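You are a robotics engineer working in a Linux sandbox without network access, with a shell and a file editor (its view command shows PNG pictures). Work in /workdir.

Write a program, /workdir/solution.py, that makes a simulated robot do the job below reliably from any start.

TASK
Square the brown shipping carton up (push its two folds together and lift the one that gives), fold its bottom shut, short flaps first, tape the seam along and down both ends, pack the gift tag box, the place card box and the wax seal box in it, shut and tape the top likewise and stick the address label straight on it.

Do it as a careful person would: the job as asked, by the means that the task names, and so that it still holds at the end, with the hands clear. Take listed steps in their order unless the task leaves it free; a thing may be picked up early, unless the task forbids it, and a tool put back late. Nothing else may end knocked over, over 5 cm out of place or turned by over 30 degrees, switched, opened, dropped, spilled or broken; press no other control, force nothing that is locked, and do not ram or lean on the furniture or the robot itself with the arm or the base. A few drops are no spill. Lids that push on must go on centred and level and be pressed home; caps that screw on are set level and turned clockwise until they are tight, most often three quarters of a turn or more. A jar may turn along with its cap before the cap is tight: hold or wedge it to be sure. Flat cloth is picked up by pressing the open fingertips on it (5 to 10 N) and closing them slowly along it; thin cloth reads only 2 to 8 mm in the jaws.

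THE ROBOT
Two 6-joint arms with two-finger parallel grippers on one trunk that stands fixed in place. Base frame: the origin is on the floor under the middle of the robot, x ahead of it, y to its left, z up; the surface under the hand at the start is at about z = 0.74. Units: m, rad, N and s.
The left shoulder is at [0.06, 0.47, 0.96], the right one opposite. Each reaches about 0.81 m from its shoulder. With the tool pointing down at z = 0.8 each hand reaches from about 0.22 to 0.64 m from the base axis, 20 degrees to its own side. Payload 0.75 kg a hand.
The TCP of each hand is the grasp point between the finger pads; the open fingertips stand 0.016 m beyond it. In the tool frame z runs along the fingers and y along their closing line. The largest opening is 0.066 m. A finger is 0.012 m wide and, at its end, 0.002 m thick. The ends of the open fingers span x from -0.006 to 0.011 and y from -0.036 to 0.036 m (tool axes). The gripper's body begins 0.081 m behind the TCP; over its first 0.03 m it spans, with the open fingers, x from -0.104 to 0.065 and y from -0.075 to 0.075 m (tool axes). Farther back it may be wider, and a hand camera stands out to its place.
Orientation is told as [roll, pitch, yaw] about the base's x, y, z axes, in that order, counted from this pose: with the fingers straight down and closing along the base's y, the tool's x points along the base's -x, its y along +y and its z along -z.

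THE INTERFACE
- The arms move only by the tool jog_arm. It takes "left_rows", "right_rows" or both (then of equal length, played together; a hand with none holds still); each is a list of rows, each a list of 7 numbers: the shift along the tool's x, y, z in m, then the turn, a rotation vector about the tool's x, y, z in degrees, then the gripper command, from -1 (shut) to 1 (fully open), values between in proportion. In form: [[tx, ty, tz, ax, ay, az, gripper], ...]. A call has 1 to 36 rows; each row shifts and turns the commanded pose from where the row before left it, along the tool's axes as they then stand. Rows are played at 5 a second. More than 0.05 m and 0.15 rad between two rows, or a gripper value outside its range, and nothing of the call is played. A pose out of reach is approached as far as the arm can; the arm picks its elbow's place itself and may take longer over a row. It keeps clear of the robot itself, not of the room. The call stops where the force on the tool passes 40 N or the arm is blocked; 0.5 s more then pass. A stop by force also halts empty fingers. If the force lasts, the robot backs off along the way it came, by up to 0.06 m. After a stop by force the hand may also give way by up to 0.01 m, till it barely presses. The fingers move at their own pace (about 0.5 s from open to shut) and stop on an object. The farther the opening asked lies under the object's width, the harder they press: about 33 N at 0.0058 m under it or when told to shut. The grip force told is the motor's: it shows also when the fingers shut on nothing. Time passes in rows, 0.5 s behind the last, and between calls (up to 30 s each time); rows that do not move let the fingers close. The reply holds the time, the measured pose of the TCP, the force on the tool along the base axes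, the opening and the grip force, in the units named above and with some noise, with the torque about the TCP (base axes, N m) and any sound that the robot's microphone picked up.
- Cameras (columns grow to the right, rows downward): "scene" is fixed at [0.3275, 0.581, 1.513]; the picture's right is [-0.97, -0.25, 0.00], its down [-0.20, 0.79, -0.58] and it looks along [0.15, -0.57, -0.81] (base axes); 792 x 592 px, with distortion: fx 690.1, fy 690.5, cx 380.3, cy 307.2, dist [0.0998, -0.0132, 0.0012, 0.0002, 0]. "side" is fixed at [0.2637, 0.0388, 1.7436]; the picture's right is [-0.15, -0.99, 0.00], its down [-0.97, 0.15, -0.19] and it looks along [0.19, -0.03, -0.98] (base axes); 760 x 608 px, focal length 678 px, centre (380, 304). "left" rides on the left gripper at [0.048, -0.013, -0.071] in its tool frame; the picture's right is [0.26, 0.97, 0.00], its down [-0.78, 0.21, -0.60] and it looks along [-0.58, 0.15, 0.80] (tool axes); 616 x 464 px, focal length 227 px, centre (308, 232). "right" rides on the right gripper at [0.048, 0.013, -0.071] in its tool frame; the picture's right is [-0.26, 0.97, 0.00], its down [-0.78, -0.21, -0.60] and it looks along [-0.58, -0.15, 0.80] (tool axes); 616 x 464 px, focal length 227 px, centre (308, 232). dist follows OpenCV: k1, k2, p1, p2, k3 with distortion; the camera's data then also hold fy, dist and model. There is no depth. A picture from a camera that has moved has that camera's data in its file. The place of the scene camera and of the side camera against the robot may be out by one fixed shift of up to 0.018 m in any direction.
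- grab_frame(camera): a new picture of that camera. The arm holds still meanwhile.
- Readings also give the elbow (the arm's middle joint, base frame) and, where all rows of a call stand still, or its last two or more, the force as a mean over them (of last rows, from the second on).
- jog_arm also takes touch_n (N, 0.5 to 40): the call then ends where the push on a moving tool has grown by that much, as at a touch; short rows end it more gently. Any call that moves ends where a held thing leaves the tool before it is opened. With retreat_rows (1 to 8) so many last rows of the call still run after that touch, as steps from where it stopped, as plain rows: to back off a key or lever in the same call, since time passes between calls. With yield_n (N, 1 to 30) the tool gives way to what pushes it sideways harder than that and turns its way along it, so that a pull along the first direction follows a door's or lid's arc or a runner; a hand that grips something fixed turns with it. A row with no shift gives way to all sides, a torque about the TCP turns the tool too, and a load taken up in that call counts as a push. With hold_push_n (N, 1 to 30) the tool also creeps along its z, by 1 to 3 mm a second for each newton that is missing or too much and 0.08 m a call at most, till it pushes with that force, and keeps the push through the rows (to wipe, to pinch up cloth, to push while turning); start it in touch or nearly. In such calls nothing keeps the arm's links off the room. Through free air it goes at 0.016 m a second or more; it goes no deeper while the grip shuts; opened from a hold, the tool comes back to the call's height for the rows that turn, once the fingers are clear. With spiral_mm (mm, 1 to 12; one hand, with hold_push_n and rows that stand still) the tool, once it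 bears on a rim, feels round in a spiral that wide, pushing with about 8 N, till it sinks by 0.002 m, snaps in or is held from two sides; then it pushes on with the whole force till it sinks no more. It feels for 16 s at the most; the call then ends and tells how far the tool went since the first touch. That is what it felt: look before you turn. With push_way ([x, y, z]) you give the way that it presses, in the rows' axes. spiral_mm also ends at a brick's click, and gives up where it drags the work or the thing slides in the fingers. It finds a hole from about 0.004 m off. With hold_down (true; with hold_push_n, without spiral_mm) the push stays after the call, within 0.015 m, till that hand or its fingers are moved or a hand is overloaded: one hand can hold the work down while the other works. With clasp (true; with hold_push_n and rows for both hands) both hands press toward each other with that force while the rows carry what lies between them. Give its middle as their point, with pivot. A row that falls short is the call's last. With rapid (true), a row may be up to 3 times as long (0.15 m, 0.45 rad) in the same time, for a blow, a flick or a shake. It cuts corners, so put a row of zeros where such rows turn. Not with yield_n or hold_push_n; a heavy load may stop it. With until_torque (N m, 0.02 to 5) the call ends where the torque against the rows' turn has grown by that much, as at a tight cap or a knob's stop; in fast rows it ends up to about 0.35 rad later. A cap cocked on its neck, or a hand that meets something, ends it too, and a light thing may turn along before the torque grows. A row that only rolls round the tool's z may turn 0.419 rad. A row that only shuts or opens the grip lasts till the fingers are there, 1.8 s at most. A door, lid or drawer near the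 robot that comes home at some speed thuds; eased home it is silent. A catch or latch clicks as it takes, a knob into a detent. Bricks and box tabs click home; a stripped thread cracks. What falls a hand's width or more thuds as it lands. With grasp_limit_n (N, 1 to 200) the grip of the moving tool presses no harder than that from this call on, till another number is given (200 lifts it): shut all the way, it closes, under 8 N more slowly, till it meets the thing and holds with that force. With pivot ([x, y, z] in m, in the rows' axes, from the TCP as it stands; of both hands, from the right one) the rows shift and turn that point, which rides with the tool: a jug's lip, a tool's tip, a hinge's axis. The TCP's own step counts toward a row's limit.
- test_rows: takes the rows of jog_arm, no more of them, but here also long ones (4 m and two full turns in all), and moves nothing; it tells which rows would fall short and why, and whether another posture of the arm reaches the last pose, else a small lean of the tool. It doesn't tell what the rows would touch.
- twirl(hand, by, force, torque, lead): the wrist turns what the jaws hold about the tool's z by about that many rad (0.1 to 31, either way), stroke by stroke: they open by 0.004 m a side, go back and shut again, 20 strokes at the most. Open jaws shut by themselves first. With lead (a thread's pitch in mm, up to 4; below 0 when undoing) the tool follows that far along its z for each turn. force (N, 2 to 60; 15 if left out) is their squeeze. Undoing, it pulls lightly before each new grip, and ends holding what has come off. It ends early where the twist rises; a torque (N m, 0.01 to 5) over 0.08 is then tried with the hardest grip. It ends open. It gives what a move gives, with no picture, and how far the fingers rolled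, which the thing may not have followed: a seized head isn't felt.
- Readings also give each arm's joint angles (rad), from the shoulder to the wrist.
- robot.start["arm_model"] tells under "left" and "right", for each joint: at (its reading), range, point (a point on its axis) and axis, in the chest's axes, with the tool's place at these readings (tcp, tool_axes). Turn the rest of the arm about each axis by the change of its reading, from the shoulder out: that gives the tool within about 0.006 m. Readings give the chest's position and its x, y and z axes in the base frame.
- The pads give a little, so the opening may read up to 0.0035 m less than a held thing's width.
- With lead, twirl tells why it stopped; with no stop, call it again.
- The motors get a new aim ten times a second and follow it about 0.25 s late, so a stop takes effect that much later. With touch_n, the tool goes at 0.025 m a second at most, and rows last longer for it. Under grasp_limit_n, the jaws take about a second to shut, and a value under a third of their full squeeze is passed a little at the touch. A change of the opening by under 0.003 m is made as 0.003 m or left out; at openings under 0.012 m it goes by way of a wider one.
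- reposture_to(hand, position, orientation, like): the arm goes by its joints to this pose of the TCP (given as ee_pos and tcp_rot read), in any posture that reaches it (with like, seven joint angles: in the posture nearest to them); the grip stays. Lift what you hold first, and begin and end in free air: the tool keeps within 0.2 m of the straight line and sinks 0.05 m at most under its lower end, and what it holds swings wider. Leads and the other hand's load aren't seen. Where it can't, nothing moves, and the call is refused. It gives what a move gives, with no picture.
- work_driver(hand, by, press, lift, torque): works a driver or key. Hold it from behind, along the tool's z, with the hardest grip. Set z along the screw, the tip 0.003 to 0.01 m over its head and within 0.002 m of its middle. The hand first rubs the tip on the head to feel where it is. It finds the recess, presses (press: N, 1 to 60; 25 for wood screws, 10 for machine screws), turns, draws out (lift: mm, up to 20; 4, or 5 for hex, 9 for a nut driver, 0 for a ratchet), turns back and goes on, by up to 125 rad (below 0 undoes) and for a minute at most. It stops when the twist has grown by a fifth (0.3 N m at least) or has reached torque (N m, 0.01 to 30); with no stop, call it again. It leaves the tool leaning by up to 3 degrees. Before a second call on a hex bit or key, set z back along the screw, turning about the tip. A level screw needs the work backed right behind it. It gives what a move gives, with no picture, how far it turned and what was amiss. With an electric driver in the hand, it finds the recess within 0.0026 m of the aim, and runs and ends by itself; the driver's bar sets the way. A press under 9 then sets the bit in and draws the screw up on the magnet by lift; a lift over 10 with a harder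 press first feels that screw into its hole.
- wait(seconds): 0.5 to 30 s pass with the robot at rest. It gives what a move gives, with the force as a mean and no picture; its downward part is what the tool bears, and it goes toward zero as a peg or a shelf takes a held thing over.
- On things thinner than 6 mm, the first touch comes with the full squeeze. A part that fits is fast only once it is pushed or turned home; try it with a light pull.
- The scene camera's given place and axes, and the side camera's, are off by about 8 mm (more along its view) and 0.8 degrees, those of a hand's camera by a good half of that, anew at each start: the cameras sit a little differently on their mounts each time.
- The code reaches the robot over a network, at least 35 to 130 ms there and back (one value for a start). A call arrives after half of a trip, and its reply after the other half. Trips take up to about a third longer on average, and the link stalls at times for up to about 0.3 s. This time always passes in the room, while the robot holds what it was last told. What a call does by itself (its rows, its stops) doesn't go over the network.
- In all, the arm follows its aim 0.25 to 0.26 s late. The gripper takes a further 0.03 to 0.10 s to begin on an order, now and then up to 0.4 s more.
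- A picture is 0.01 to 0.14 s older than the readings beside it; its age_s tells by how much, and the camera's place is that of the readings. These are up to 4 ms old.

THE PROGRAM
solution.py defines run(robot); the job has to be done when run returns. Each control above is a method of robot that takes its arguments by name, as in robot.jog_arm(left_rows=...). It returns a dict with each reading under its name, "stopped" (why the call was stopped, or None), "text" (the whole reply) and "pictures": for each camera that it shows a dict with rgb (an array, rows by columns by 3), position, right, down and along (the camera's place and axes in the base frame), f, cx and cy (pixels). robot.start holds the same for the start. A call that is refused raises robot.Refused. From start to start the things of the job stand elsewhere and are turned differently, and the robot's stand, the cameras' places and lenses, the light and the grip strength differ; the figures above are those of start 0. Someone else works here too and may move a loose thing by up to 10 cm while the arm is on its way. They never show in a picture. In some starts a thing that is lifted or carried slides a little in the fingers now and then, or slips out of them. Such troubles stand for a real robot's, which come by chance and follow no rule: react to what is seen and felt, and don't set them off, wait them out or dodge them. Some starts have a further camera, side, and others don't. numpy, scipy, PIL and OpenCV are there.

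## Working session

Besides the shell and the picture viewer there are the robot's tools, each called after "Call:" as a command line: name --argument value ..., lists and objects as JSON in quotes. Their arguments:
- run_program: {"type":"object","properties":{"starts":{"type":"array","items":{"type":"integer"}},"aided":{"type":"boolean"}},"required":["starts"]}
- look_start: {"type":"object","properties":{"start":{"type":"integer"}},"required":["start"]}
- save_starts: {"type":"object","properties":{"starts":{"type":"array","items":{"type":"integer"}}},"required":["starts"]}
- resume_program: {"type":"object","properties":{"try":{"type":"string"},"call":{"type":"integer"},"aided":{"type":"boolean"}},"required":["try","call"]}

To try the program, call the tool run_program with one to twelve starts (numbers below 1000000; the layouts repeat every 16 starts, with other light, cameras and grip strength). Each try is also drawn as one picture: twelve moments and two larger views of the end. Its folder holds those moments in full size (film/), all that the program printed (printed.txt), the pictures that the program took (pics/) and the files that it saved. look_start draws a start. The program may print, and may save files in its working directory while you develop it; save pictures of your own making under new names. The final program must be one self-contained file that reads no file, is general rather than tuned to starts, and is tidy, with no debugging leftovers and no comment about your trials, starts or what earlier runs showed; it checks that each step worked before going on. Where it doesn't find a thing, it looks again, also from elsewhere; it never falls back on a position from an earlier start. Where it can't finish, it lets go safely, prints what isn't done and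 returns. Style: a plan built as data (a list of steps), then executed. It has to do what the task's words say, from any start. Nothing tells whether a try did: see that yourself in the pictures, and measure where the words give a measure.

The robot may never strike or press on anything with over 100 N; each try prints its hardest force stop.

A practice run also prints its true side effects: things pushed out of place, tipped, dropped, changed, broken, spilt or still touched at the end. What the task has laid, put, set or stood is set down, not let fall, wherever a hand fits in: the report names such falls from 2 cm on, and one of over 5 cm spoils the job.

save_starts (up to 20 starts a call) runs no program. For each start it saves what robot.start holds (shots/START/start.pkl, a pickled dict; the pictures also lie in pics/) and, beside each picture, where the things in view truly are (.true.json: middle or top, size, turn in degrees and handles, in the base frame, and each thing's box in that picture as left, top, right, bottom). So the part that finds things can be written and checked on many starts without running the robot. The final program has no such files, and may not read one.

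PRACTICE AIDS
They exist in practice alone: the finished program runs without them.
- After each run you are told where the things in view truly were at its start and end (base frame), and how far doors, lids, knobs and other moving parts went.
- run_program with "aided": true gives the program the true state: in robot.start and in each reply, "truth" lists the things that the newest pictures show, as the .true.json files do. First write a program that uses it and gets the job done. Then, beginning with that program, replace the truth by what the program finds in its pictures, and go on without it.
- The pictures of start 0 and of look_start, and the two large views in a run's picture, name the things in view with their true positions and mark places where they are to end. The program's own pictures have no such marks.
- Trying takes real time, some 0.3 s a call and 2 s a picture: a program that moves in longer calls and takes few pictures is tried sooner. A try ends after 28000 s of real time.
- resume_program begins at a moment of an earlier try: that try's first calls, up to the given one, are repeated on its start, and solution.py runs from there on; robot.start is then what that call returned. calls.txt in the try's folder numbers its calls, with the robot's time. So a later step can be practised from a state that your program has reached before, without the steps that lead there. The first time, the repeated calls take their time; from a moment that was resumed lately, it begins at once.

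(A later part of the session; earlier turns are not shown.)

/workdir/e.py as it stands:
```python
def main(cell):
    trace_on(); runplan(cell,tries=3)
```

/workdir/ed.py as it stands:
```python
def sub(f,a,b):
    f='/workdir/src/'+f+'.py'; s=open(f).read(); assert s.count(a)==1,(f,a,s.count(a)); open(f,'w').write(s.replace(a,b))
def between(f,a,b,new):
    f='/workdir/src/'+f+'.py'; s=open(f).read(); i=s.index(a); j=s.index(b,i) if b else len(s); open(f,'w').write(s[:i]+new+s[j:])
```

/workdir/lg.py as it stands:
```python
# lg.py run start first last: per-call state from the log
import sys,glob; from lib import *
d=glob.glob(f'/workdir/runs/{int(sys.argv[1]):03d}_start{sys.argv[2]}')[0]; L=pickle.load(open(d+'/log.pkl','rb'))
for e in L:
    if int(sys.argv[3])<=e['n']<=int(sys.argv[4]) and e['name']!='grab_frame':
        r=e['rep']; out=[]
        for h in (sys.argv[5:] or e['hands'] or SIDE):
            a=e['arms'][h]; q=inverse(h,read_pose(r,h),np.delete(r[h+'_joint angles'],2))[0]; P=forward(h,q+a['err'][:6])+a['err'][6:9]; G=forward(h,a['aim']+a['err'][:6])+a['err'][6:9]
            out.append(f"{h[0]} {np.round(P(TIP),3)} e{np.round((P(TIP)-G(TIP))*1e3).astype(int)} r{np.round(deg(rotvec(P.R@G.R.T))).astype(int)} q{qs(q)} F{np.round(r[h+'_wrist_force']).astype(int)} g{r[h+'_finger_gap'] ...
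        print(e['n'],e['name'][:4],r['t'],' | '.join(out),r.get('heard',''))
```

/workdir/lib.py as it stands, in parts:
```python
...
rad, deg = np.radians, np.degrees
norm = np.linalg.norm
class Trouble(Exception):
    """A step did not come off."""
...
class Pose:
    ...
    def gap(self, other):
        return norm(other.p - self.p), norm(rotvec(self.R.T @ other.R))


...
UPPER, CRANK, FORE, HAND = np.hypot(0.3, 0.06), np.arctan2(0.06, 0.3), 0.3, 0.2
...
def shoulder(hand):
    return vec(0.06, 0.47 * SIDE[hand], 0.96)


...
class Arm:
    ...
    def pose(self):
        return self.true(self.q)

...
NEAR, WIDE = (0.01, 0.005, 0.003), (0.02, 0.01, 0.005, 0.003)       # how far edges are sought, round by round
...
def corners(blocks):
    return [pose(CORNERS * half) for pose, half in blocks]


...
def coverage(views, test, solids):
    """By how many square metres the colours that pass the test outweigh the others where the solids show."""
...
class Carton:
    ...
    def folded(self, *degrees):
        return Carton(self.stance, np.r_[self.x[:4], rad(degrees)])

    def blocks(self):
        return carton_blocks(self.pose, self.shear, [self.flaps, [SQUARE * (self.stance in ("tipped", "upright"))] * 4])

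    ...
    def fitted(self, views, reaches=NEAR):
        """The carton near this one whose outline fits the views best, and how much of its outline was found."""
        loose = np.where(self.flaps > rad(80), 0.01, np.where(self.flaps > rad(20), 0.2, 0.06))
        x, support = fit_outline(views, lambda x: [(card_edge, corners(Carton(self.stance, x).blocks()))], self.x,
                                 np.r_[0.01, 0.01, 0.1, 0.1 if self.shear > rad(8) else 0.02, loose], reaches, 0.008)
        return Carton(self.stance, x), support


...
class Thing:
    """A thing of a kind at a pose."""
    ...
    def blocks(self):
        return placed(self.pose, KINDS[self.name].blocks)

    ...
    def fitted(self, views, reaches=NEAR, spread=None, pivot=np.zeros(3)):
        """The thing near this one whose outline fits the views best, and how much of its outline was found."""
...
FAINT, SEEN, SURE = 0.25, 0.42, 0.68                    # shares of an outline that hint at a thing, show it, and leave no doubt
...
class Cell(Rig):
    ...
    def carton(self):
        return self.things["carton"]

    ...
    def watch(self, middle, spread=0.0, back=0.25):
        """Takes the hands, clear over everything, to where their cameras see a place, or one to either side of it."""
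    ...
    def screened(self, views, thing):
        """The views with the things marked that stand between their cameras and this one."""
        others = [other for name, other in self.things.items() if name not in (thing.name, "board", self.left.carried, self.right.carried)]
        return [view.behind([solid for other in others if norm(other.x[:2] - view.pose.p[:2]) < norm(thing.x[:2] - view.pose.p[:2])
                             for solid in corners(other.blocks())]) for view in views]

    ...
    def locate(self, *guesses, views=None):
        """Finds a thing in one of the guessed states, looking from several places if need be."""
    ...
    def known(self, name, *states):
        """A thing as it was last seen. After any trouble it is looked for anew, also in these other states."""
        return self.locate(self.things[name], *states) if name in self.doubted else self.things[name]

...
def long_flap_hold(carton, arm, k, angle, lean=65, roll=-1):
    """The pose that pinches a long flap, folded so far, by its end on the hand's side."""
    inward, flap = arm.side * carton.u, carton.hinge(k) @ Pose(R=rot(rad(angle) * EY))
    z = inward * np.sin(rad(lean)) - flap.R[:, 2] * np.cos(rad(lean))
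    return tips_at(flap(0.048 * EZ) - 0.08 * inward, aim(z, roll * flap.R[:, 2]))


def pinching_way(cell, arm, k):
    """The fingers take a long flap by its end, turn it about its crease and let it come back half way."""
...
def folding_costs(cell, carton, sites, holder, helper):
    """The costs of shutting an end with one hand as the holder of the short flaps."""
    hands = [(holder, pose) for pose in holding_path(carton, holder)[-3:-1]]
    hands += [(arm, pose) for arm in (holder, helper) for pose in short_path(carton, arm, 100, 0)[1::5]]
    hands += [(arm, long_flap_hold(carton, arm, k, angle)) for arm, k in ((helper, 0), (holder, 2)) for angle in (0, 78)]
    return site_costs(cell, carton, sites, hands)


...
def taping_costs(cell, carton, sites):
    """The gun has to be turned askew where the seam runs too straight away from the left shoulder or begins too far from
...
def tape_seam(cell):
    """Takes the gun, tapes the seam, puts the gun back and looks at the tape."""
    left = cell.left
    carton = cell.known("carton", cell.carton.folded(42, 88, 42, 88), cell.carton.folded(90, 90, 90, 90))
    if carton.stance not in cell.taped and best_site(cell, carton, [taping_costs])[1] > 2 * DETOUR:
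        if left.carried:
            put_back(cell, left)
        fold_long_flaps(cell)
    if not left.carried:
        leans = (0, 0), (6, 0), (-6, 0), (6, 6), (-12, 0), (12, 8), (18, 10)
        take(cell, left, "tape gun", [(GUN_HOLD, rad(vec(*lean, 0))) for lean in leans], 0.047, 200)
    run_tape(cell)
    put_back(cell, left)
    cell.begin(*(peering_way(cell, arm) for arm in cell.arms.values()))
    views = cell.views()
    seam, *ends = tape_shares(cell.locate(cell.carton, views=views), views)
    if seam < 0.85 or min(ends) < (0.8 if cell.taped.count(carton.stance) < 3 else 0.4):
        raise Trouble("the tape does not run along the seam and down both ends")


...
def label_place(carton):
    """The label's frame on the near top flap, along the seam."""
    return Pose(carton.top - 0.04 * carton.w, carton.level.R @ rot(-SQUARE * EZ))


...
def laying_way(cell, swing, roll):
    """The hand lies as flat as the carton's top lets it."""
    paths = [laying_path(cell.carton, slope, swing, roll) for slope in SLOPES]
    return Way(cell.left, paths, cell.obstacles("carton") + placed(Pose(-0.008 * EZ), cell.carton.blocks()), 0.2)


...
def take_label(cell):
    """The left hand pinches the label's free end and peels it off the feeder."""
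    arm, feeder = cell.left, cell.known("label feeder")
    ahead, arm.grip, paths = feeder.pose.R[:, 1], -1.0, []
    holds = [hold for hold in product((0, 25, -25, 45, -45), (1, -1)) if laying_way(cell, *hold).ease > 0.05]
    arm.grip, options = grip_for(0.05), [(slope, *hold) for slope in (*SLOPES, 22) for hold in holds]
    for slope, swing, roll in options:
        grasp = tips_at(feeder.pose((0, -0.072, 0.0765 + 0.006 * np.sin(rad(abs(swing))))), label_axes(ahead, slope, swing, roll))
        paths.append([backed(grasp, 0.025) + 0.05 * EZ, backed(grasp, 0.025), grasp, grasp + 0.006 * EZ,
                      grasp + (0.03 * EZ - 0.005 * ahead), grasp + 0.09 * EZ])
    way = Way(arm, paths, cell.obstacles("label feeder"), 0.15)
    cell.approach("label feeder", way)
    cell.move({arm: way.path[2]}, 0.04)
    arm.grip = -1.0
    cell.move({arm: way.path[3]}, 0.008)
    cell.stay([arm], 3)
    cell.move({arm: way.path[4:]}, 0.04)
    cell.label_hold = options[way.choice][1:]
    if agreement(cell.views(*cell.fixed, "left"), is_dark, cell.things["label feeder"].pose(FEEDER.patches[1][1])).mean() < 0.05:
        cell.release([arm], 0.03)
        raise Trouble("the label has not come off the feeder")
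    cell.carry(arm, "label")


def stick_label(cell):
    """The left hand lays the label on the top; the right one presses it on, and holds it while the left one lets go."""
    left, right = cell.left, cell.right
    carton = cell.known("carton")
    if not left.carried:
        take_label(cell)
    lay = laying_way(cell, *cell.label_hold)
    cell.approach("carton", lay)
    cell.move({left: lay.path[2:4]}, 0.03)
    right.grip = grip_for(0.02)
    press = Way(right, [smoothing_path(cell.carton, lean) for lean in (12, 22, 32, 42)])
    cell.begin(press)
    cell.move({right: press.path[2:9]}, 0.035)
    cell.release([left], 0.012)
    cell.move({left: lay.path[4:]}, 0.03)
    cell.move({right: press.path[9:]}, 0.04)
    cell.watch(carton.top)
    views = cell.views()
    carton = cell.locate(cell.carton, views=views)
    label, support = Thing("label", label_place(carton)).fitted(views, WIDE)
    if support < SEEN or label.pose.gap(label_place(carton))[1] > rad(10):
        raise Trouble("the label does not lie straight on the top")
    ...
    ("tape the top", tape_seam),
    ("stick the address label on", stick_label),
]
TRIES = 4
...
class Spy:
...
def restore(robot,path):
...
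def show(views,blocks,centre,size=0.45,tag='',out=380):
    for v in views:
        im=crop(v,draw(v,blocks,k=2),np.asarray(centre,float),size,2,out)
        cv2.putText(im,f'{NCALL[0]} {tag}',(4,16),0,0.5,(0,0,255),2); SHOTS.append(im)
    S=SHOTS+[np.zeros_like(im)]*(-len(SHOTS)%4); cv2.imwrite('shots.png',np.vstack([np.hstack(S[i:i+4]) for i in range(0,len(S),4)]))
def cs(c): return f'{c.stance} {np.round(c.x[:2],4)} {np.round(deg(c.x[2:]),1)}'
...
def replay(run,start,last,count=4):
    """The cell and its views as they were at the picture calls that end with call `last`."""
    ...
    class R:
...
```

View /workdir/shots.png

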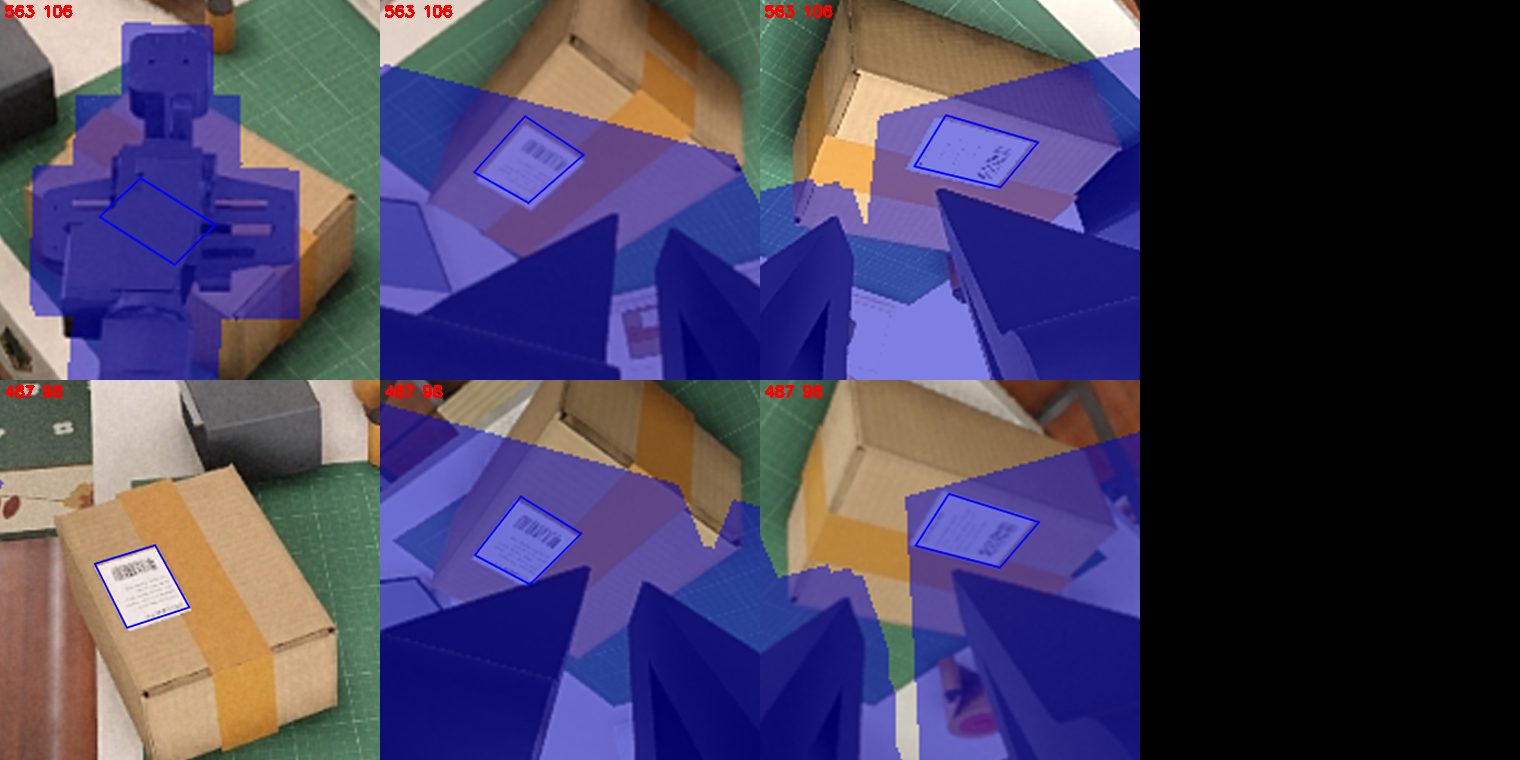

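```bash
cd /workdir; python3 - <<'E'
from ed import *
between('m_label','    carton = cell.known("carton")\n    if not left.carried','    lay = laying_way(cell, *cell.label_hold)','''    if not left.carried:
        return
    cell.known("carton")
''')
between('m_label','    cell.watch(carton.top)',None,'''

def check_label(cell):
    """Looks at the label from up to three places."""
    cell.left.grip = cell.right.grip = 1.0
    for back in (0.25, 0.15, 0.35):
        cell.watch(cell.carton.top, 0.0, back)
        views = cell.views()
        place = label_place(cell.locate(cell.carton, views=views))
        label, support = Thing("label", place).fitted(views, WIDE)
        if support >= SEEN and label.pose.gap(place)[1] < rad(10):
            return
    raise Trouble("the label is not seen to lie straight on the top")
''')
sub('m_label','''    arm, feeder = cell.left, cell.known("label feeder")
''','''    arm, feeder, _ = cell.left, cell.known("label feeder"), cell.known("carton")
''')
sub('y_plan','''    ("stick the address label on", stick_label),
''','''    ("take the address label", take_label),
    ("stick the label on", stick_label),
    ("see that the label lies straight", check_label),
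''')
E
sed -n '/14 fold the top/,$p' runs/086_start101/out.txt | cut -c1-170 | head -30; python3 lg.py 86 101 497 506 | cut -c1-220
```

```text
--- 14 fold the top's long flaps [call 434 t=668.3]
[440]   spot upright [0.3512 0.0088] [-94.3  89.9   1.   62.3  -1.2  54.6] s=0.67 d=[-0.  0.]
[461]   best_site [0.425 0.094] -65 gain 99.6
[470]   spot upright [0.4262 0.0923] [-68.2  90.7  42.   88.   45.2  88. ] s=0.81 d=[ 1. -2.]
--- 15 tape the top [call 470 t=736.6]
[470]   best_site [0.425 0.094] -65 gain 0.1
[476]   spot tape gun [0.5539 0.42   0.7683] -73.2 s=0.61 d=[15.  6.]
[477] TROUBLE the tape gun is not where it was @approach:1160<take:1665<tape_seam:2056
[481]   spot upright [0.4267 0.0924] [-68.1  90.6  90.   90.   90.   90. ] s=0.80 d=[0. 0.]
[481]   best_site [0.425 0.094] -65 gain 0.1
[485]   spot tape gun [0.5546 0.4214 0.7678] -72.7 s=0.78 d=[1. 1.]
[491]   spot tape gun [0.554  0.42   0.7684] -73.1 s=0.62 d=[-1. -1.]
[498]   check_hold [-0.0798 -0.0269 -0.0011] [0.  2.2 0.9] gap 0.0219 s=0.60
[498]   gun_legs askew 0.6
[505]   spot upright [0.5116 0.1156] [-75.6  92.1  90.1  90.   90.   90. ] s=0.31 d=[85. 23.]
[506] TROUBLE the carton is not where it was @approach:1160<run_tape:2014<tape_seam:2057
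[510]   spot upright [0.46   0.1026] [-75.9  90.4  42.   88.   42.   88. ] s=0.63 d=[33. 10.]
[510]   best_site [0.425 0.094] -65 gain 70.7
[513]   check_hold [-0.0804 -0.0284 -0.0015] [-0.2  3.1  0.6] gap 0.0219 s=0.61
[520] TROUBLE the work is out of reach @begin:1145<approach:1153<fold_long_flaps:1870<tape_seam:2053
499 jog_ 773.9 l [0.332 0.349 1.143] e[-1  3  3] r[ 0 -1  0] q[ 55 -41 130 -57  54 -53] F[ 3 -7  0] g21.9 
500 jog_ 779.9 r [0.374 0.109 0.898] e[-3 -1 -8] r[-1  0  0] q[  71   41   85 -102   39  -56] F[-1  0  4] g0.0 
501 jog_ 780.9 r [0.428 0.134 0.881] e[-5  2 -2] r[-1  0  0] q[ 66  50  71 -99  34 -63] F[ -5 -10   4] g0.0 
502 jog_ 781.6 r [0.431 0.135 0.88 ] e[-2  3 -3] r[0 0 0] q[  66   50   71 -100   33  -62] F[-3 -4  3] g0.0 
506 jog_ 784.8 r [0.377 0.109 0.898] e[ 0 -1 -7] r[-1  0  0] q[  70   41   85 -103   39  -55] F[ 4 10 -5] g0.0 
```

```bash
cd /workdir; ./mk e.py; cat > t1.py <<'E'
from lib import *
cell=restore(None,(86,519,101)); c=cell.carton; print(cs(c))
for arm in cell.arms.values():
    for k in (0,2):
        w=pinching_way(cell,arm,k); print(arm.hand,k,w.choice,round(w.ease,2),[round(norm((p:=long_flap_hold(c,arm,k,a,l)).p-HAND*p.R[:,2]-shoulder(arm.hand)),3) for a in (42,78) for l in (65,75,85)])
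print([folding_costs(cell,c,c.x[None,:3],*p)[0] for p in ((cell.left,cell.right),(cell.right,cell.left))], taping_costs(cell,c,c.x[None,:3]))
cell=replay(86,101,481); V=cell.views(); print({k:t.get('angle') or t for k,t in TRUTH.items() if 'top_flap' in k})
for g in (cell.carton.folded(42,88,42,88),cell.carton.folded(90,90,90,90)):
    f,s=g.fitted(cell.screened(V,g),WIDE); print(cs(f),s,12*coverage(V,is_carton,corners(f.blocks())))
show(V,f.blocks(),f.top,0.4)
E
python3 t1.py | cut -c1-400
```

```text
upright [0.46   0.1026] [-75.9  90.4  42.   88.   42.   88. ]
left 0 0 0.29 [np.float64(0.365), np.float64(0.341), np.float64(0.322), np.float64(0.415), np.float64(0.382), np.float64(0.35)]
left 2 0 0.09 [np.float64(0.333), np.float64(0.349), np.float64(0.372), np.float64(0.312), np.float64(0.333), np.float64(0.362)]
right 0 None -inf [np.float64(0.577), np.float64(0.552), np.float64(0.529), np.float64(0.626), np.float64(0.591), np.float64(0.556)]
right 2 0 0.19 [np.float64(0.541), np.float64(0.561), np.float64(0.585), np.float64(0.509), np.float64(0.538), np.float64(0.571)]
[np.float64(33.597749835119366), np.float64(51.30960523947161)] [21.8713]
{'C_right_top_flap': {'name': 'brown shipping carton right top flap', 'centre': [0.465, 0.013, 0.832], 'handles': [[0.453, 0.04, 0.834]], 'moves': 'turns', 'axis': [-0.93, -0.38, 0.0], 'pivot': [0.479, -0.023, 0.829], 'now': 86.2, 'shut_open': [90.0, 0.0], 'call': 481}, 'C_back_top_flap': {'name': 'brown shipping carton back top flap', 'centre': [0.391, 0.057, 0.861], 'handles': [[0.41, 0.065, 0.8
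upright [0.4265 0.0923] [-68.1  90.7  42.   88.   41.4  88. ] 0.7811634349030471 0.6210121752794666
upright [0.4267 0.0924] [-68.1  90.6  90.   90.   90.   90. ] 0.7988826815642458 0.6294071324567223
```

View /workdir/shots.png

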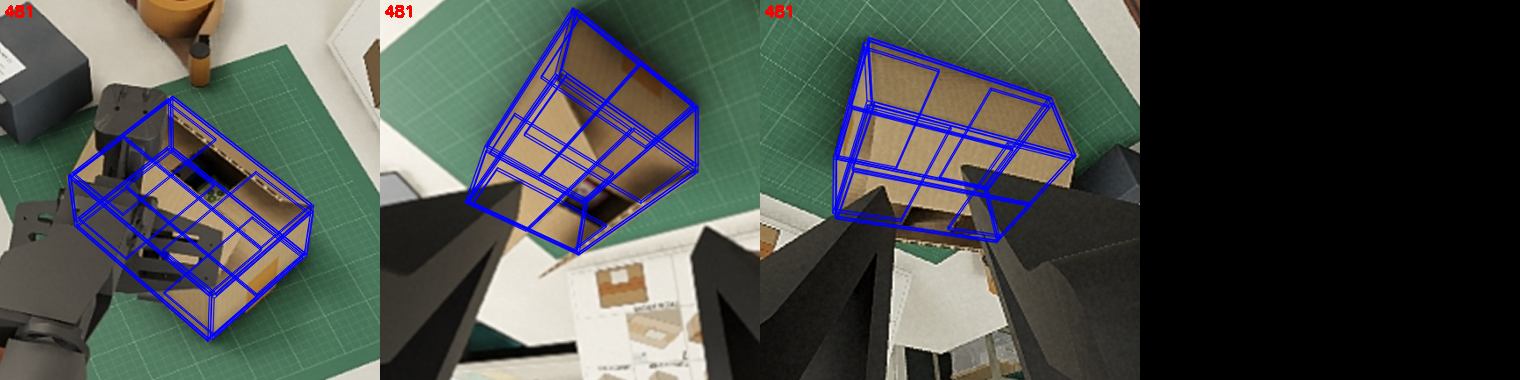

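```bash
cd /workdir; wc -l src/*.py; cat src/l_tape.py
```

```text
   145 src/a_geo.py
   196 src/b_vis.py
   311 src/c_rig.py
   341 src/d_models.py
    37 src/e_shapes.py
   281 src/f_cell.py
   104 src/g_site.py
   136 src/h_square.py
    95 src/i_turn.py
   122 src/j_pack.py
   140 src/k_fold.py
   188 src/l_tape.py
    92 src/m_label.py
    51 src/y_plan.py
   173 src/z_dev.py
  2412 total
# ---------------------------------------------------------------- taping a seam

TAIL = 0.044


def skew(lean):
    """How fully the gun is skewed. Only at a low slope do the jaws bear its weight and its push on the left end together,
    and there it is rolled a little, to keep the hand up."""
    return np.clip((30 - lean) / 18, 0, 1)


def gun_on(carton, hold, along, depth, face, lean, force=0.0, off=0.0):
    """The hand's pose with the gun's roller on the seam's line, so far along it to the left and so far below the top.
    face is -90 on the right end, 0 on the top and 90 on the left end; lean is the gun's slope."""
    ahead = -carton.u
    normal = ahead * np.sin(rad(face)) + EZ * np.cos(rad(face))
    nose, side = -(ahead * np.cos(rad(lean)) + EZ * np.sin(rad(lean))), np.cross(EZ, ahead)
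    R = rot(rad(4) * skew(lean) * EZ) @ rot(rad(18) * skew(lean) * ahead) @ np.column_stack([nose, np.cross(side, nose), side])
    roller = carton.top + along * ahead - depth * EZ + (ROLLER_RADIUS + off) * normal
    return (Pose(roller - R @ ROLLER, R) @ hold).pushing(-force * normal + 0.2 * force * np.cross(side, normal))


# The gun's way, leg by leg: along, depth, face, lean, force and how far off the carton.
GUN_LEGS = {
    "wait": [(0.16, 0, 0, 42, 0, 0.15)],
    "over": [(0.02, 0, 0, 44, 0, 0.12), (-0.07, 0, 0, 46, 0, 0.09), (-END, 0, -25, 51, 0, 0.05), (-END, 0, -90, 63, 0, 0.012),
             (-END, TAIL, -90, 72, 0, 0.007)],
    "start": [(-END, TAIL, -90, 73, 0), (-END, TAIL, -90, 75, 7, -0.016), (-END, 0.02, -90, 73, 7, -0.016), (-END, -0.004, -90, 69, 6, -0.013),
              (-END, -0.018, -90, 67, 3, -0.012), (-0.1, 0, 0, 66, 4), (-0.1, 0, 0, 67, 0, 0.008), (-0.085, 0, 0, 68, 0, 0.008),
              (-0.083, 0, 0, 69, 8, -0.002), (-0.05, 0, 0, 75, 8, -0.002)],
    "along": [(along, 0, 0, 79, 8, -0.002) for along in (-0.025, 0.02, 0.065, 0.105)] + [(0.103, 0, 0, lean, 5) for lean in (70, 60, 50)],
    "round": [(0.103, 0, 0, 42, 0, 0.012), (END + 0.008, 0, 0, 30, 0, 0.012), (END + 0.024, 0, 0, 20, 0, 0.004), (END, 0.005, 90, 12, 0, 0.01)],
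    "press": [(END, 0.005, 90, 12, 4, off) for off in (-0.003, -0.008, -0.013, -0.018)],
    "tilt": [(END, 0.02, 90, 20, 4, -0.004), (END, 0.026, 90, 28, 4, -0.004)],
    "cut": [(END, 0.028, 90, lean, 6, -0.005) for lean in (35, 41, 46, 51, 56)],
    "away": [(END, 0.036, 90, 48, 0, 0.02), (END, 0, 90, 45, 0, 0.025), (END, 0, 10, 42, 0, 0.1)]}

HOLDER_ASIDE = [(0.014, 0), (0.014, 0.014), (-0.042, 0.014), (-0.042, 0), (-0.042, 0, 13)]      # across, height and force


def gun_legs(carton, arm, hold):
    """The tracks of the gun's legs, and by how much of the allowed slack the gun has to be turned askew."""
    places = [where for leg in GUN_LEGS.values() for where in leg]
    path = [gun_on(carton, hold, *where) for where in places]
    slacks = [carton.level.R @ np.diag(rad(vec(4, 2, 8) + skew(where[3]) * vec(4, 0, -5))) for where in places]
    track, worst = arm.bend(path, hold.inv()(ROLLER), slacks)
    entries = iter(zip(track, (pose.push for pose in path)))
    return {name: [next(entries) for _ in leg] for name, leg in GUN_LEGS.items()}, worst


def flat_on(carton, along, turn, across, height, force=0.0):
    """The pose in which the back of the shut fingers lies flat across the seam."""
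    way = rot(rad(turn) * EZ) @ carton.w
    R = aim(slant(way, 70), EZ)
    return Pose(carton.top - along * carton.u + across * carton.w + height * EZ - R @ vec(-0.001, 0, 0.016), R).pushing(-force * EZ)


def shutting_path(carton, along, turn):
    """The fingers come down flat on both long flaps, and go with the far one's edge till both are shut."""
    first = min(carton.flaps[2], rad(70))
    path = [flat_on(carton, along, turn, 0.014 + FLAP * (1 - np.sin(a)), FLAP * np.cos(a), 14 * (a - first) / (np.pi / 2 - first))
            for a in np.linspace(first, np.pi / 2, 5)]
    return [path[0] + (0.04 * EZ - 0.06 * carton.w), path[0] + 0.018 * EZ] + path


def taping_costs(cell, carton, sites):
    """The gun has to be turned askew where the seam runs too straight away from the left shoulder or begins too far from
    it, and where it runs so far across, or ends so near, that the wrist comes to its end."""
    x, y = (sites[:, :2] - shoulder("left")[:2]).T
    distance, across, height = np.hypot(x, y), deg(np.arctan2(y, x) - sites[:, 2]), carton.top[2] - TABLE
    askew = np.max([30 * distance + 8.7 * height - 0.09 * across - 14.8, 0.24 * (across - 19), 19.5 - 30 * distance - 18 * height], 0)
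    gun = [gun_on(carton, GUN_HOLD, *GUN_LEGS[leg][k]) @ GUN_HOLD.inv() for leg, k in (("over", -1), ("cut", 0), ("away", 0))]
    hands = [(cell.right, flat_on(carton, 0.035, 0, across, 0)) for across in (0.014, -0.042)]
    cost = site_costs(cell, carton.folded(90, 90, 90, 90), sites, hands, [block for pose in gun for block in placed(pose, GUN.blocks)])
    return cost + 0.4 * askew ** 3 + lack(sites[:, 0] - 0.35, 0.05)


def holder_way(cell, legs):
    """The way for the hand that holds the flaps shut, out of the way of the gun's arm, and its along and turn."""
    arm, carton, found = cell.right, cell.carton, []
    passing = [block for q, _ in legs["over"][-3:] + legs["start"][::2] for block in arm_blocks(cell.left, q)]
    for place in product((0.035, 0.015, 0.055), (0, -10, 10, 20, -20)):
        way = Way(arm, [shutting_path(carton, *place) + [flat_on(carton, *place, -0.042, 0)]], cell.obstacles("carton"), 0.45)
        if way.path:
            room = clearance(passing, arm_blocks(arm, arm.trace(way.path, way.q)[-2]))
            found.append((min(0.012, room) + 0.05 * way.ease - 0.0001 * len(found), way, place))
    if not found:
        raise Trouble("the flaps are out of reach")
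    return max(found, key=lambda f: f[0])[1:]


def peering_way(cell, arm):
    """To where an open hand's camera sees the end of the carton on its side, and the top."""
    inward, arm.grip = arm.side * cell.carton.u, 1.0
    end = cell.carton.top - END * inward
    axes = [aim(slant(rot(rad(turn) * EZ) @ inward, lean), EZ) for lean in (50, 38) for turn in (0, 25, -25)]
    return Way(arm, [[backed(tips_at(end, R), 0.14)] * 2 for R in axes], cell.obstacles())


def tape_shares(carton, views):
    """How much tape shows along the seam and down the right and the left end. Gloss and shade change the tape's colour,
    so it is told by how it differs from the card to both sides."""
    def share(places, normal):
        points = carton.top + np.array(places)[:, None] @ carton.level.R.T + np.outer((0, -0.042, 0.042), carton.w)
        seen, taped = np.zeros((2, len(places)), bool)
        for view in views:
            uv = view.project(points)
            shown = (view.inside(uv) & (view.sample(uv, view.hidden) == 0)).all(1) & (unit(view.pose.p - points[0, 0]) @ normal > 0.25)
            f = view.sample(uv) * (0.4, 1, 1)
            seen |= shown
            taped |= shown & (norm(f[:, :1] - f[:, 1:], axis=-1).min(1) > 0.08)
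        return taped.sum() / max(seen.sum(), len(places) / 2)

    seam = [(along, across, 0) for along in np.arange(-0.1, 0.101, 0.01) for across in (-0.009, 0.009)]
    ends = [[(k * END, across, -depth) for depth in (0.011, 0.028) for across in (-0.008, 0, 0.008)] for k in (1, -1)]
    return share(seam, EZ), share(ends[0], carton.u), share(ends[1], -carton.u)


def glide_until(cell, arm, track, speed, sound):
    """Goes along a track entry by entry, till that sound is heard."""
    for entry in track:
        cell.glide({arm: [entry]}, speed)
        if sound in cell.reply.get("heard", ""):
            break


def lay_left_tail(cell, legs, opening):
    """Presses the roller on the left end till the tape takes, runs it up to the edge and down, and tilts the gun till the
    blade cuts. As the push pries the jaws wider than that opening, the roller sinks nine times as far."""
    left, carton = cell.left, cell.carton
    cell.glide({left: legs["round"]}, 0.06)
    glide_until(cell, left, legs["press"], 0.04, "rip")
    rise = np.clip(carton.top[2] - left.pose(left.point)[2] + 9 * (left.opening - opening) - 0.004, 0, 0.025)
    cell.move({left: [(left.goal + (0.002 * carton.u + height * EZ)).pushing(left.push) for height in (rise, rise, rise - 0.023)]}, 0.03)
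    cell.glide({left: legs["tilt"]}, 0.06)
    glide_until(cell, left, legs["cut"], 0.06, "snap")
    cell.glide({left: legs["away"]}, 0.1)


def run_tape(cell):
    """The right hand holds the flaps shut and the carton down, while the left one runs the gun up the right end, along
    the seam and down the left end."""
    left, right = cell.left, cell.right
    cell.check_hold(left)
    legs, right.grip = gun_legs(cell.carton, left, left.hold)[0], -1.0
    cell.travel({left: legs["wait"][0][0]})
    holder, place = holder_way(cell, legs)
    cell.approach("carton", holder)
    right.point = vec(-0.008, 0, -0.002)
    cell.move({right: holder.path[2:-1]}, 0.05)
    carton, support = cell.carton.folded(90, 90, 90, 90).fitted(cell.views(), WIDE)
    legs, askew = gun_legs(carton, left, left.hold)
    if support < SEEN or askew > 3:
        raise Trouble("the carton is not shut, or not where the gun can be run over it")
    cell.things["carton"] = carton
    cell.glide({left: legs["over"][:-2]}, 0.15)
    cell.settle(left)
    cell.glide({left: legs["over"][-2:]}, 0.08)
    cell.taped.append(carton.stance)
    opening = left.opening
    cell.glide({left: legs["start"]}, 0.033)
    cell.move({right: [flat_on(carton, *place, *where) for where in HOLDER_ASIDE]}, 0.08)
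    cell.glide({left: legs["along"]}, 0.05)
    lay_left_tail(cell, legs, opening)
    cell.move({right: [right.goal + 0.04 * EZ, holder.path[0]]}, 0.12)
    right.point = TIP


def tape_seam(cell):
    """Takes the gun, tapes the seam, puts the gun back and looks at the tape."""
    left = cell.left
    carton = cell.known("carton", cell.carton.folded(42, 88, 42, 88), cell.carton.folded(90, 90, 90, 90))
    if carton.stance not in cell.taped and best_site(cell, carton, [taping_costs])[1] > 2 * DETOUR:
        if left.carried:
            put_back(cell, left)
        fold_long_flaps(cell)
    if not left.carried:
        leans = (0, 0), (6, 0), (-6, 0), (6, 6), (-12, 0), (12, 8), (18, 10)
        take(cell, left, "tape gun", [(GUN_HOLD, rad(vec(*lean, 0))) for lean in leans], 0.047, 200)
    run_tape(cell)
    put_back(cell, left)
    cell.begin(*(peering_way(cell, arm) for arm in cell.arms.values()))
    views = cell.views()
    seam, *ends = tape_shares(cell.locate(cell.carton, views=views), views)
    if seam < 0.85 or min(ends) < (0.8 if cell.taped.count(carton.stance) < 3 else 0.4):
        raise Trouble("the tape does not run along the seam and down both ends")
```

```bash
cd /workdir; cat src/k_fold.py; cat src/y_plan.py; cat e.py
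```

```text
# ---------------------------------------------------------------- folding an end shut

def on_flap(carton, k, angle, radius, shift, R, force=0.0, off=0.0, finger=0.0):
    """The pose that pushes on a standing carton's flap, folded so far, at that distance from its crease."""
    hinge, t = carton.hinge(k), rad(angle)
    normal = hinge.R @ vec(-np.cos(t), 0, np.sin(t))
    point = hinge(radius * vec(np.sin(t), 0, np.cos(t))) + (CARD / 2 + off) * normal + shift
    return pressing(point, normal, R, finger).pushing(-force * normal)


def flap_path(carton, k, last, radius, shift, axes, force, finger=0.0):
    """From clear above a flap onto it, and round with it to the last angle; axes(angle) gives the hand's axes."""
    first = min(deg(carton.flaps[k]), last - 20)

    def at(angle, force=0.0, off=0.0):
        return on_flap(carton, k, angle, radius, shift, axes(angle), force, off, finger)

    angles = np.linspace(first, last, int((last - first) / 12) + 2)
    return [at(first, off=0.03) + 0.04 * EZ, at(first, off=0.018)] + [at(a, force * min(1, (a - first) / 45)) for a in angles]


def short_path(carton, arm, last, across):
    inward = arm.side * carton.u
    return flap_path(carton, 2 + arm.side, last, 0.05, across * carton.w, lambda a: aim(slant(inward, 50 - a / 8), -inward), 5)


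def holding_path(carton, arm):
    """One open finger presses the short flap on its side down; then the hand rights itself, a finger on each flap."""
    inward, k, where = arm.side * carton.u, 2 + arm.side, 0.046 * carton.w

    def axes(lean):
        return aim(rot(rad(10) * carton.u) @ slant(inward, lean), -carton.w)

    finger = -0.0345 * np.sign(axes(0)[:, 1] @ inward)
    path = flap_path(carton, k, 97, 0.0725, where, lambda a: axes(28), 3.5, finger)
    path += [on_flap(carton, k, 97, 0.0725, where, axes(lean), force, 0, finger) for lean, force in ((17, 3.5), (6, 7))]
    return path + [path[-1] + 0.015 * EZ, path[-1] + (0.1 * EZ - 0.04 * outward(arm, carton.top))]


def long_flap_hold(carton, arm, k, angle, lean=65, roll=-1):
    """The pose that pinches a long flap, folded so far, by its end on the hand's side."""
    inward, flap = arm.side * carton.u, carton.hinge(k) @ Pose(R=rot(rad(angle) * EY))
    z = inward * np.sin(rad(lean)) - flap.R[:, 2] * np.cos(rad(lean))
    return tips_at(flap(0.048 * EZ) - 0.08 * inward, aim(z, roll * flap.R[:, 2]))


def pinching_way(cell, arm, k):
    """The fingers take a long flap by its end, turn it about its crease and let it come back half way."""
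    carton, paths, arm.grip = cell.carton, [], grip_for(0.03)
    angles = np.linspace(min(deg(carton.flaps[k]), 50), 78, 9)
    for how in ((65, -1), (65, 1), (75, -1), (75, 1)):
        start, *poses = (long_flap_hold(carton, arm, k, angle, *how) for angle in (*angles, 68, 58, 48))
        pushing = [pose.pushing(-(3 + angle / 25) * EZ) for pose, angle in zip(poses, angles[1:])]
        paths.append([backed(start, 0.045) + 0.03 * EZ, backed(start, 0.045), start] + pushing + poses[-3:])
    return Way(arm, paths, cell.obstacles("carton"))


def folding_costs(cell, carton, sites, holder, helper):
    """The costs of shutting an end with one hand as the holder of the short flaps."""
    hands = [(holder, pose) for pose in holding_path(carton, holder)[-3:-1]]
    hands += [(arm, pose) for arm in (holder, helper) for pose in short_path(carton, arm, 100, 0)[1::5]]
    hands += [(arm, long_flap_hold(carton, arm, k, angle)) for arm, k in ((helper, 0), (holder, 2)) for angle in (0, 78)]
    return site_costs(cell, carton, sites, hands)


def closing_costs(cell, carton, sites):
    return np.minimum(folding_costs(cell, carton, sites, cell.left, cell.right), folding_costs(cell, carton, sites, cell.right, cell.left))


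def fold_states(carton):
    return [carton.folded(*angles) for angles in ((0, 57, 0, 57), (42, 88, 42, 88), (42, 88, 0, 88), (0, 0, 0, 0))]


def fold_short_flaps(cell):
    """Both hands fold the short flaps in together. They spring back half way."""
    carton = cell.known("carton", *fold_states(cell.carton))
    if carton.flaps[1::2].min() > rad(40):
        return
    carton = bring(cell, closing_costs, taping_costs)
    cell.left.grip = cell.right.grip = -1.0
    ways = [Way(arm, [short_path(carton, arm, 100, 0)]) for arm in (cell.left, cell.right)]
    cell.approach("carton", *ways)
    cell.move({way.arm: way.path[2:] for way in ways}, 0.1)
    cell.call("wait", seconds=3)
    cell.move({way.arm: eased(way.path[:-4:-1]) + [way.path[-3] + (0.06 * EZ - 0.02 * way.arm.side * carton.u)] for way in ways}, 0.12)
    cell.things["carton"] = cell.carton.folded(0, 57, 0, 57)
    if cell.locate(*fold_states(cell.carton)[::3]).flaps[1::2].min() < rad(40):
        raise Trouble("the short flaps have not stayed folded")


def hold_short_flaps(cell, holder, helper):
    """Both hands press the short flaps down, and the holder takes both over. Returns the path by which it is to leave."""
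    carton, holder.grip, helper.grip = cell.carton, 1.0, -1.0
    hold, press = Way(holder, [holding_path(carton, holder)]), Way(helper, [short_path(carton, helper, 93, -0.02)])
    cell.approach("carton", hold, press)
    cell.move({holder: hold.path[2:-4], helper: press.path[2:]}, 0.08)
    cell.move({holder: hold.path[-4:-2]}, 0.05)
    cell.move({helper: [helper.goal + 0.01 * EZ, helper.goal + (0.07 * EZ - 0.06 * helper.side * carton.u)]}, 0.1)
    return hold.path[-2:]


def turn_long_flap(cell, way, last):
    cell.move({way.arm: way.path[2]}, 0.08)
    cell.pinch(way.arm)
    cell.move({way.arm: way.path[3:last]}, 0.1)


def fold_long_flaps(cell):
    """One hand holds the short flaps down while the other folds the near long flap over them; then it folds the far flap.
    With both flaps in their fingers, the hands slide the carton to a better site for taping if there is need."""
    carton, arms = cell.known("carton", *fold_states(cell.carton)), (cell.left, cell.right)
    holder, helper = min(arms, arms[::-1], key=lambda pair: folding_costs(cell, carton, carton.x[None, :3], *pair)[0])
    if carton.flaps[1::2].min() < rad(80) or carton.flaps[0] < rad(25):
        leaving = hold_short_flaps(cell, holder, helper)
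        near = pinching_way(cell, helper, 0)
        cell.begin(near)
        turn_long_flap(cell, near, -3)
        cell.move({holder: leaving}, 0.1)
    else:
        near = pinching_way(cell, helper, 0)
        cell.approach("carton", near)
        turn_long_flap(cell, near, -3)
    cell.things["carton"] = cell.carton.folded(78, 88, deg(cell.carton.flaps[2]), 88)
    far = pinching_way(cell, holder, 2)
    cell.begin(far)
    turn_long_flap(cell, far, 5)
    cell.move({helper: near.path[-3:], holder: far.path[5:-3]}, 0.1)
    cell.call("wait", seconds=6)
    cell.move({holder: far.path[-3:]}, 0.1)
    carton = cell.things["carton"] = cell.carton.folded(42, 88, 42, 88)
    site, gain = best_site(cell, carton, [taping_costs, holding(*((arm, arm.goal) for arm in arms))])
    if gain > 0.6:
        slide(cell, arms, carton, site, 2)
    cell.release(arms, 0.02)
    cell.move({arm: backed(arm.goal, 0.05) for arm in arms}, 0.1)
    flaps = cell.locate(cell.carton, *fold_states(cell.carton)[::2]).flaps
    if flaps[::2].min() < rad(25) or flaps[1::2].min() < rad(78):
        raise Trouble("the long flaps have not stayed over the short ones")


# ---------------------------------------------------------------- the job

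PLAN = [
    ("set the cameras and the arms against the mat", calibrate),
    ("find the things", survey),
    ("lift the flat carton's fold", lift_fold),
    ("square the carton up", bend_square),
    ("stand it with its bottom up", roll_up, "upturned"),
    ("fold the bottom's short flaps", fold_short_flaps),
    ("fold the bottom's long flaps", fold_long_flaps),
    ("tape the bottom", tape_seam),
    ("tip the carton over", tip_over),
    ("stand it upright", roll_up, "upright"),
    *((f"pack the {name}", pack, name) for name in BOXES),
    ("fold the top's short flaps", fold_short_flaps),
    ("fold the top's long flaps", fold_long_flaps),
    ("tape the top", tape_seam),
    ("take the address label", take_label),
    ("stick the label on", stick_label),
    ("see that the label lies straight", check_label),
]
TRIES = 4


def attempt(cell, text, step, *arguments):
    """Carries a step out, anew after any trouble. Returns whether it came off."""
    for _ in range(TRIES):
        try:
            step(cell, *arguments)
            return True
        except (Trouble, cell.robot.Refused) as trouble:
            print(f"Trying to {text}: {trouble}")
            with suppress(Trouble, cell.robot.Refused):
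                cell.recover()
    return False


def leave(cell):
    """Sets down what is still carried, and takes the hands clear."""
    for arm in cell.arms.values():
        if arm.carried in cell.things:
            put_back(cell, arm)
    if cell.things:
        cell.travel({arm: parked(arm) for arm in cell.arms.values()})


def run(robot):
    cell = Cell(robot)
    failed = next((k for k, step in enumerate(PLAN) if not attempt(cell, *step)), None)
    attempt(cell, "take the hands clear", leave)
    print("The job is done." if failed is None else "Not done: " + "; ".join(text for text, *_ in PLAN[failed:]) + ".")
def main(cell):
    trace_on(); runplan(cell,tries=3)
```

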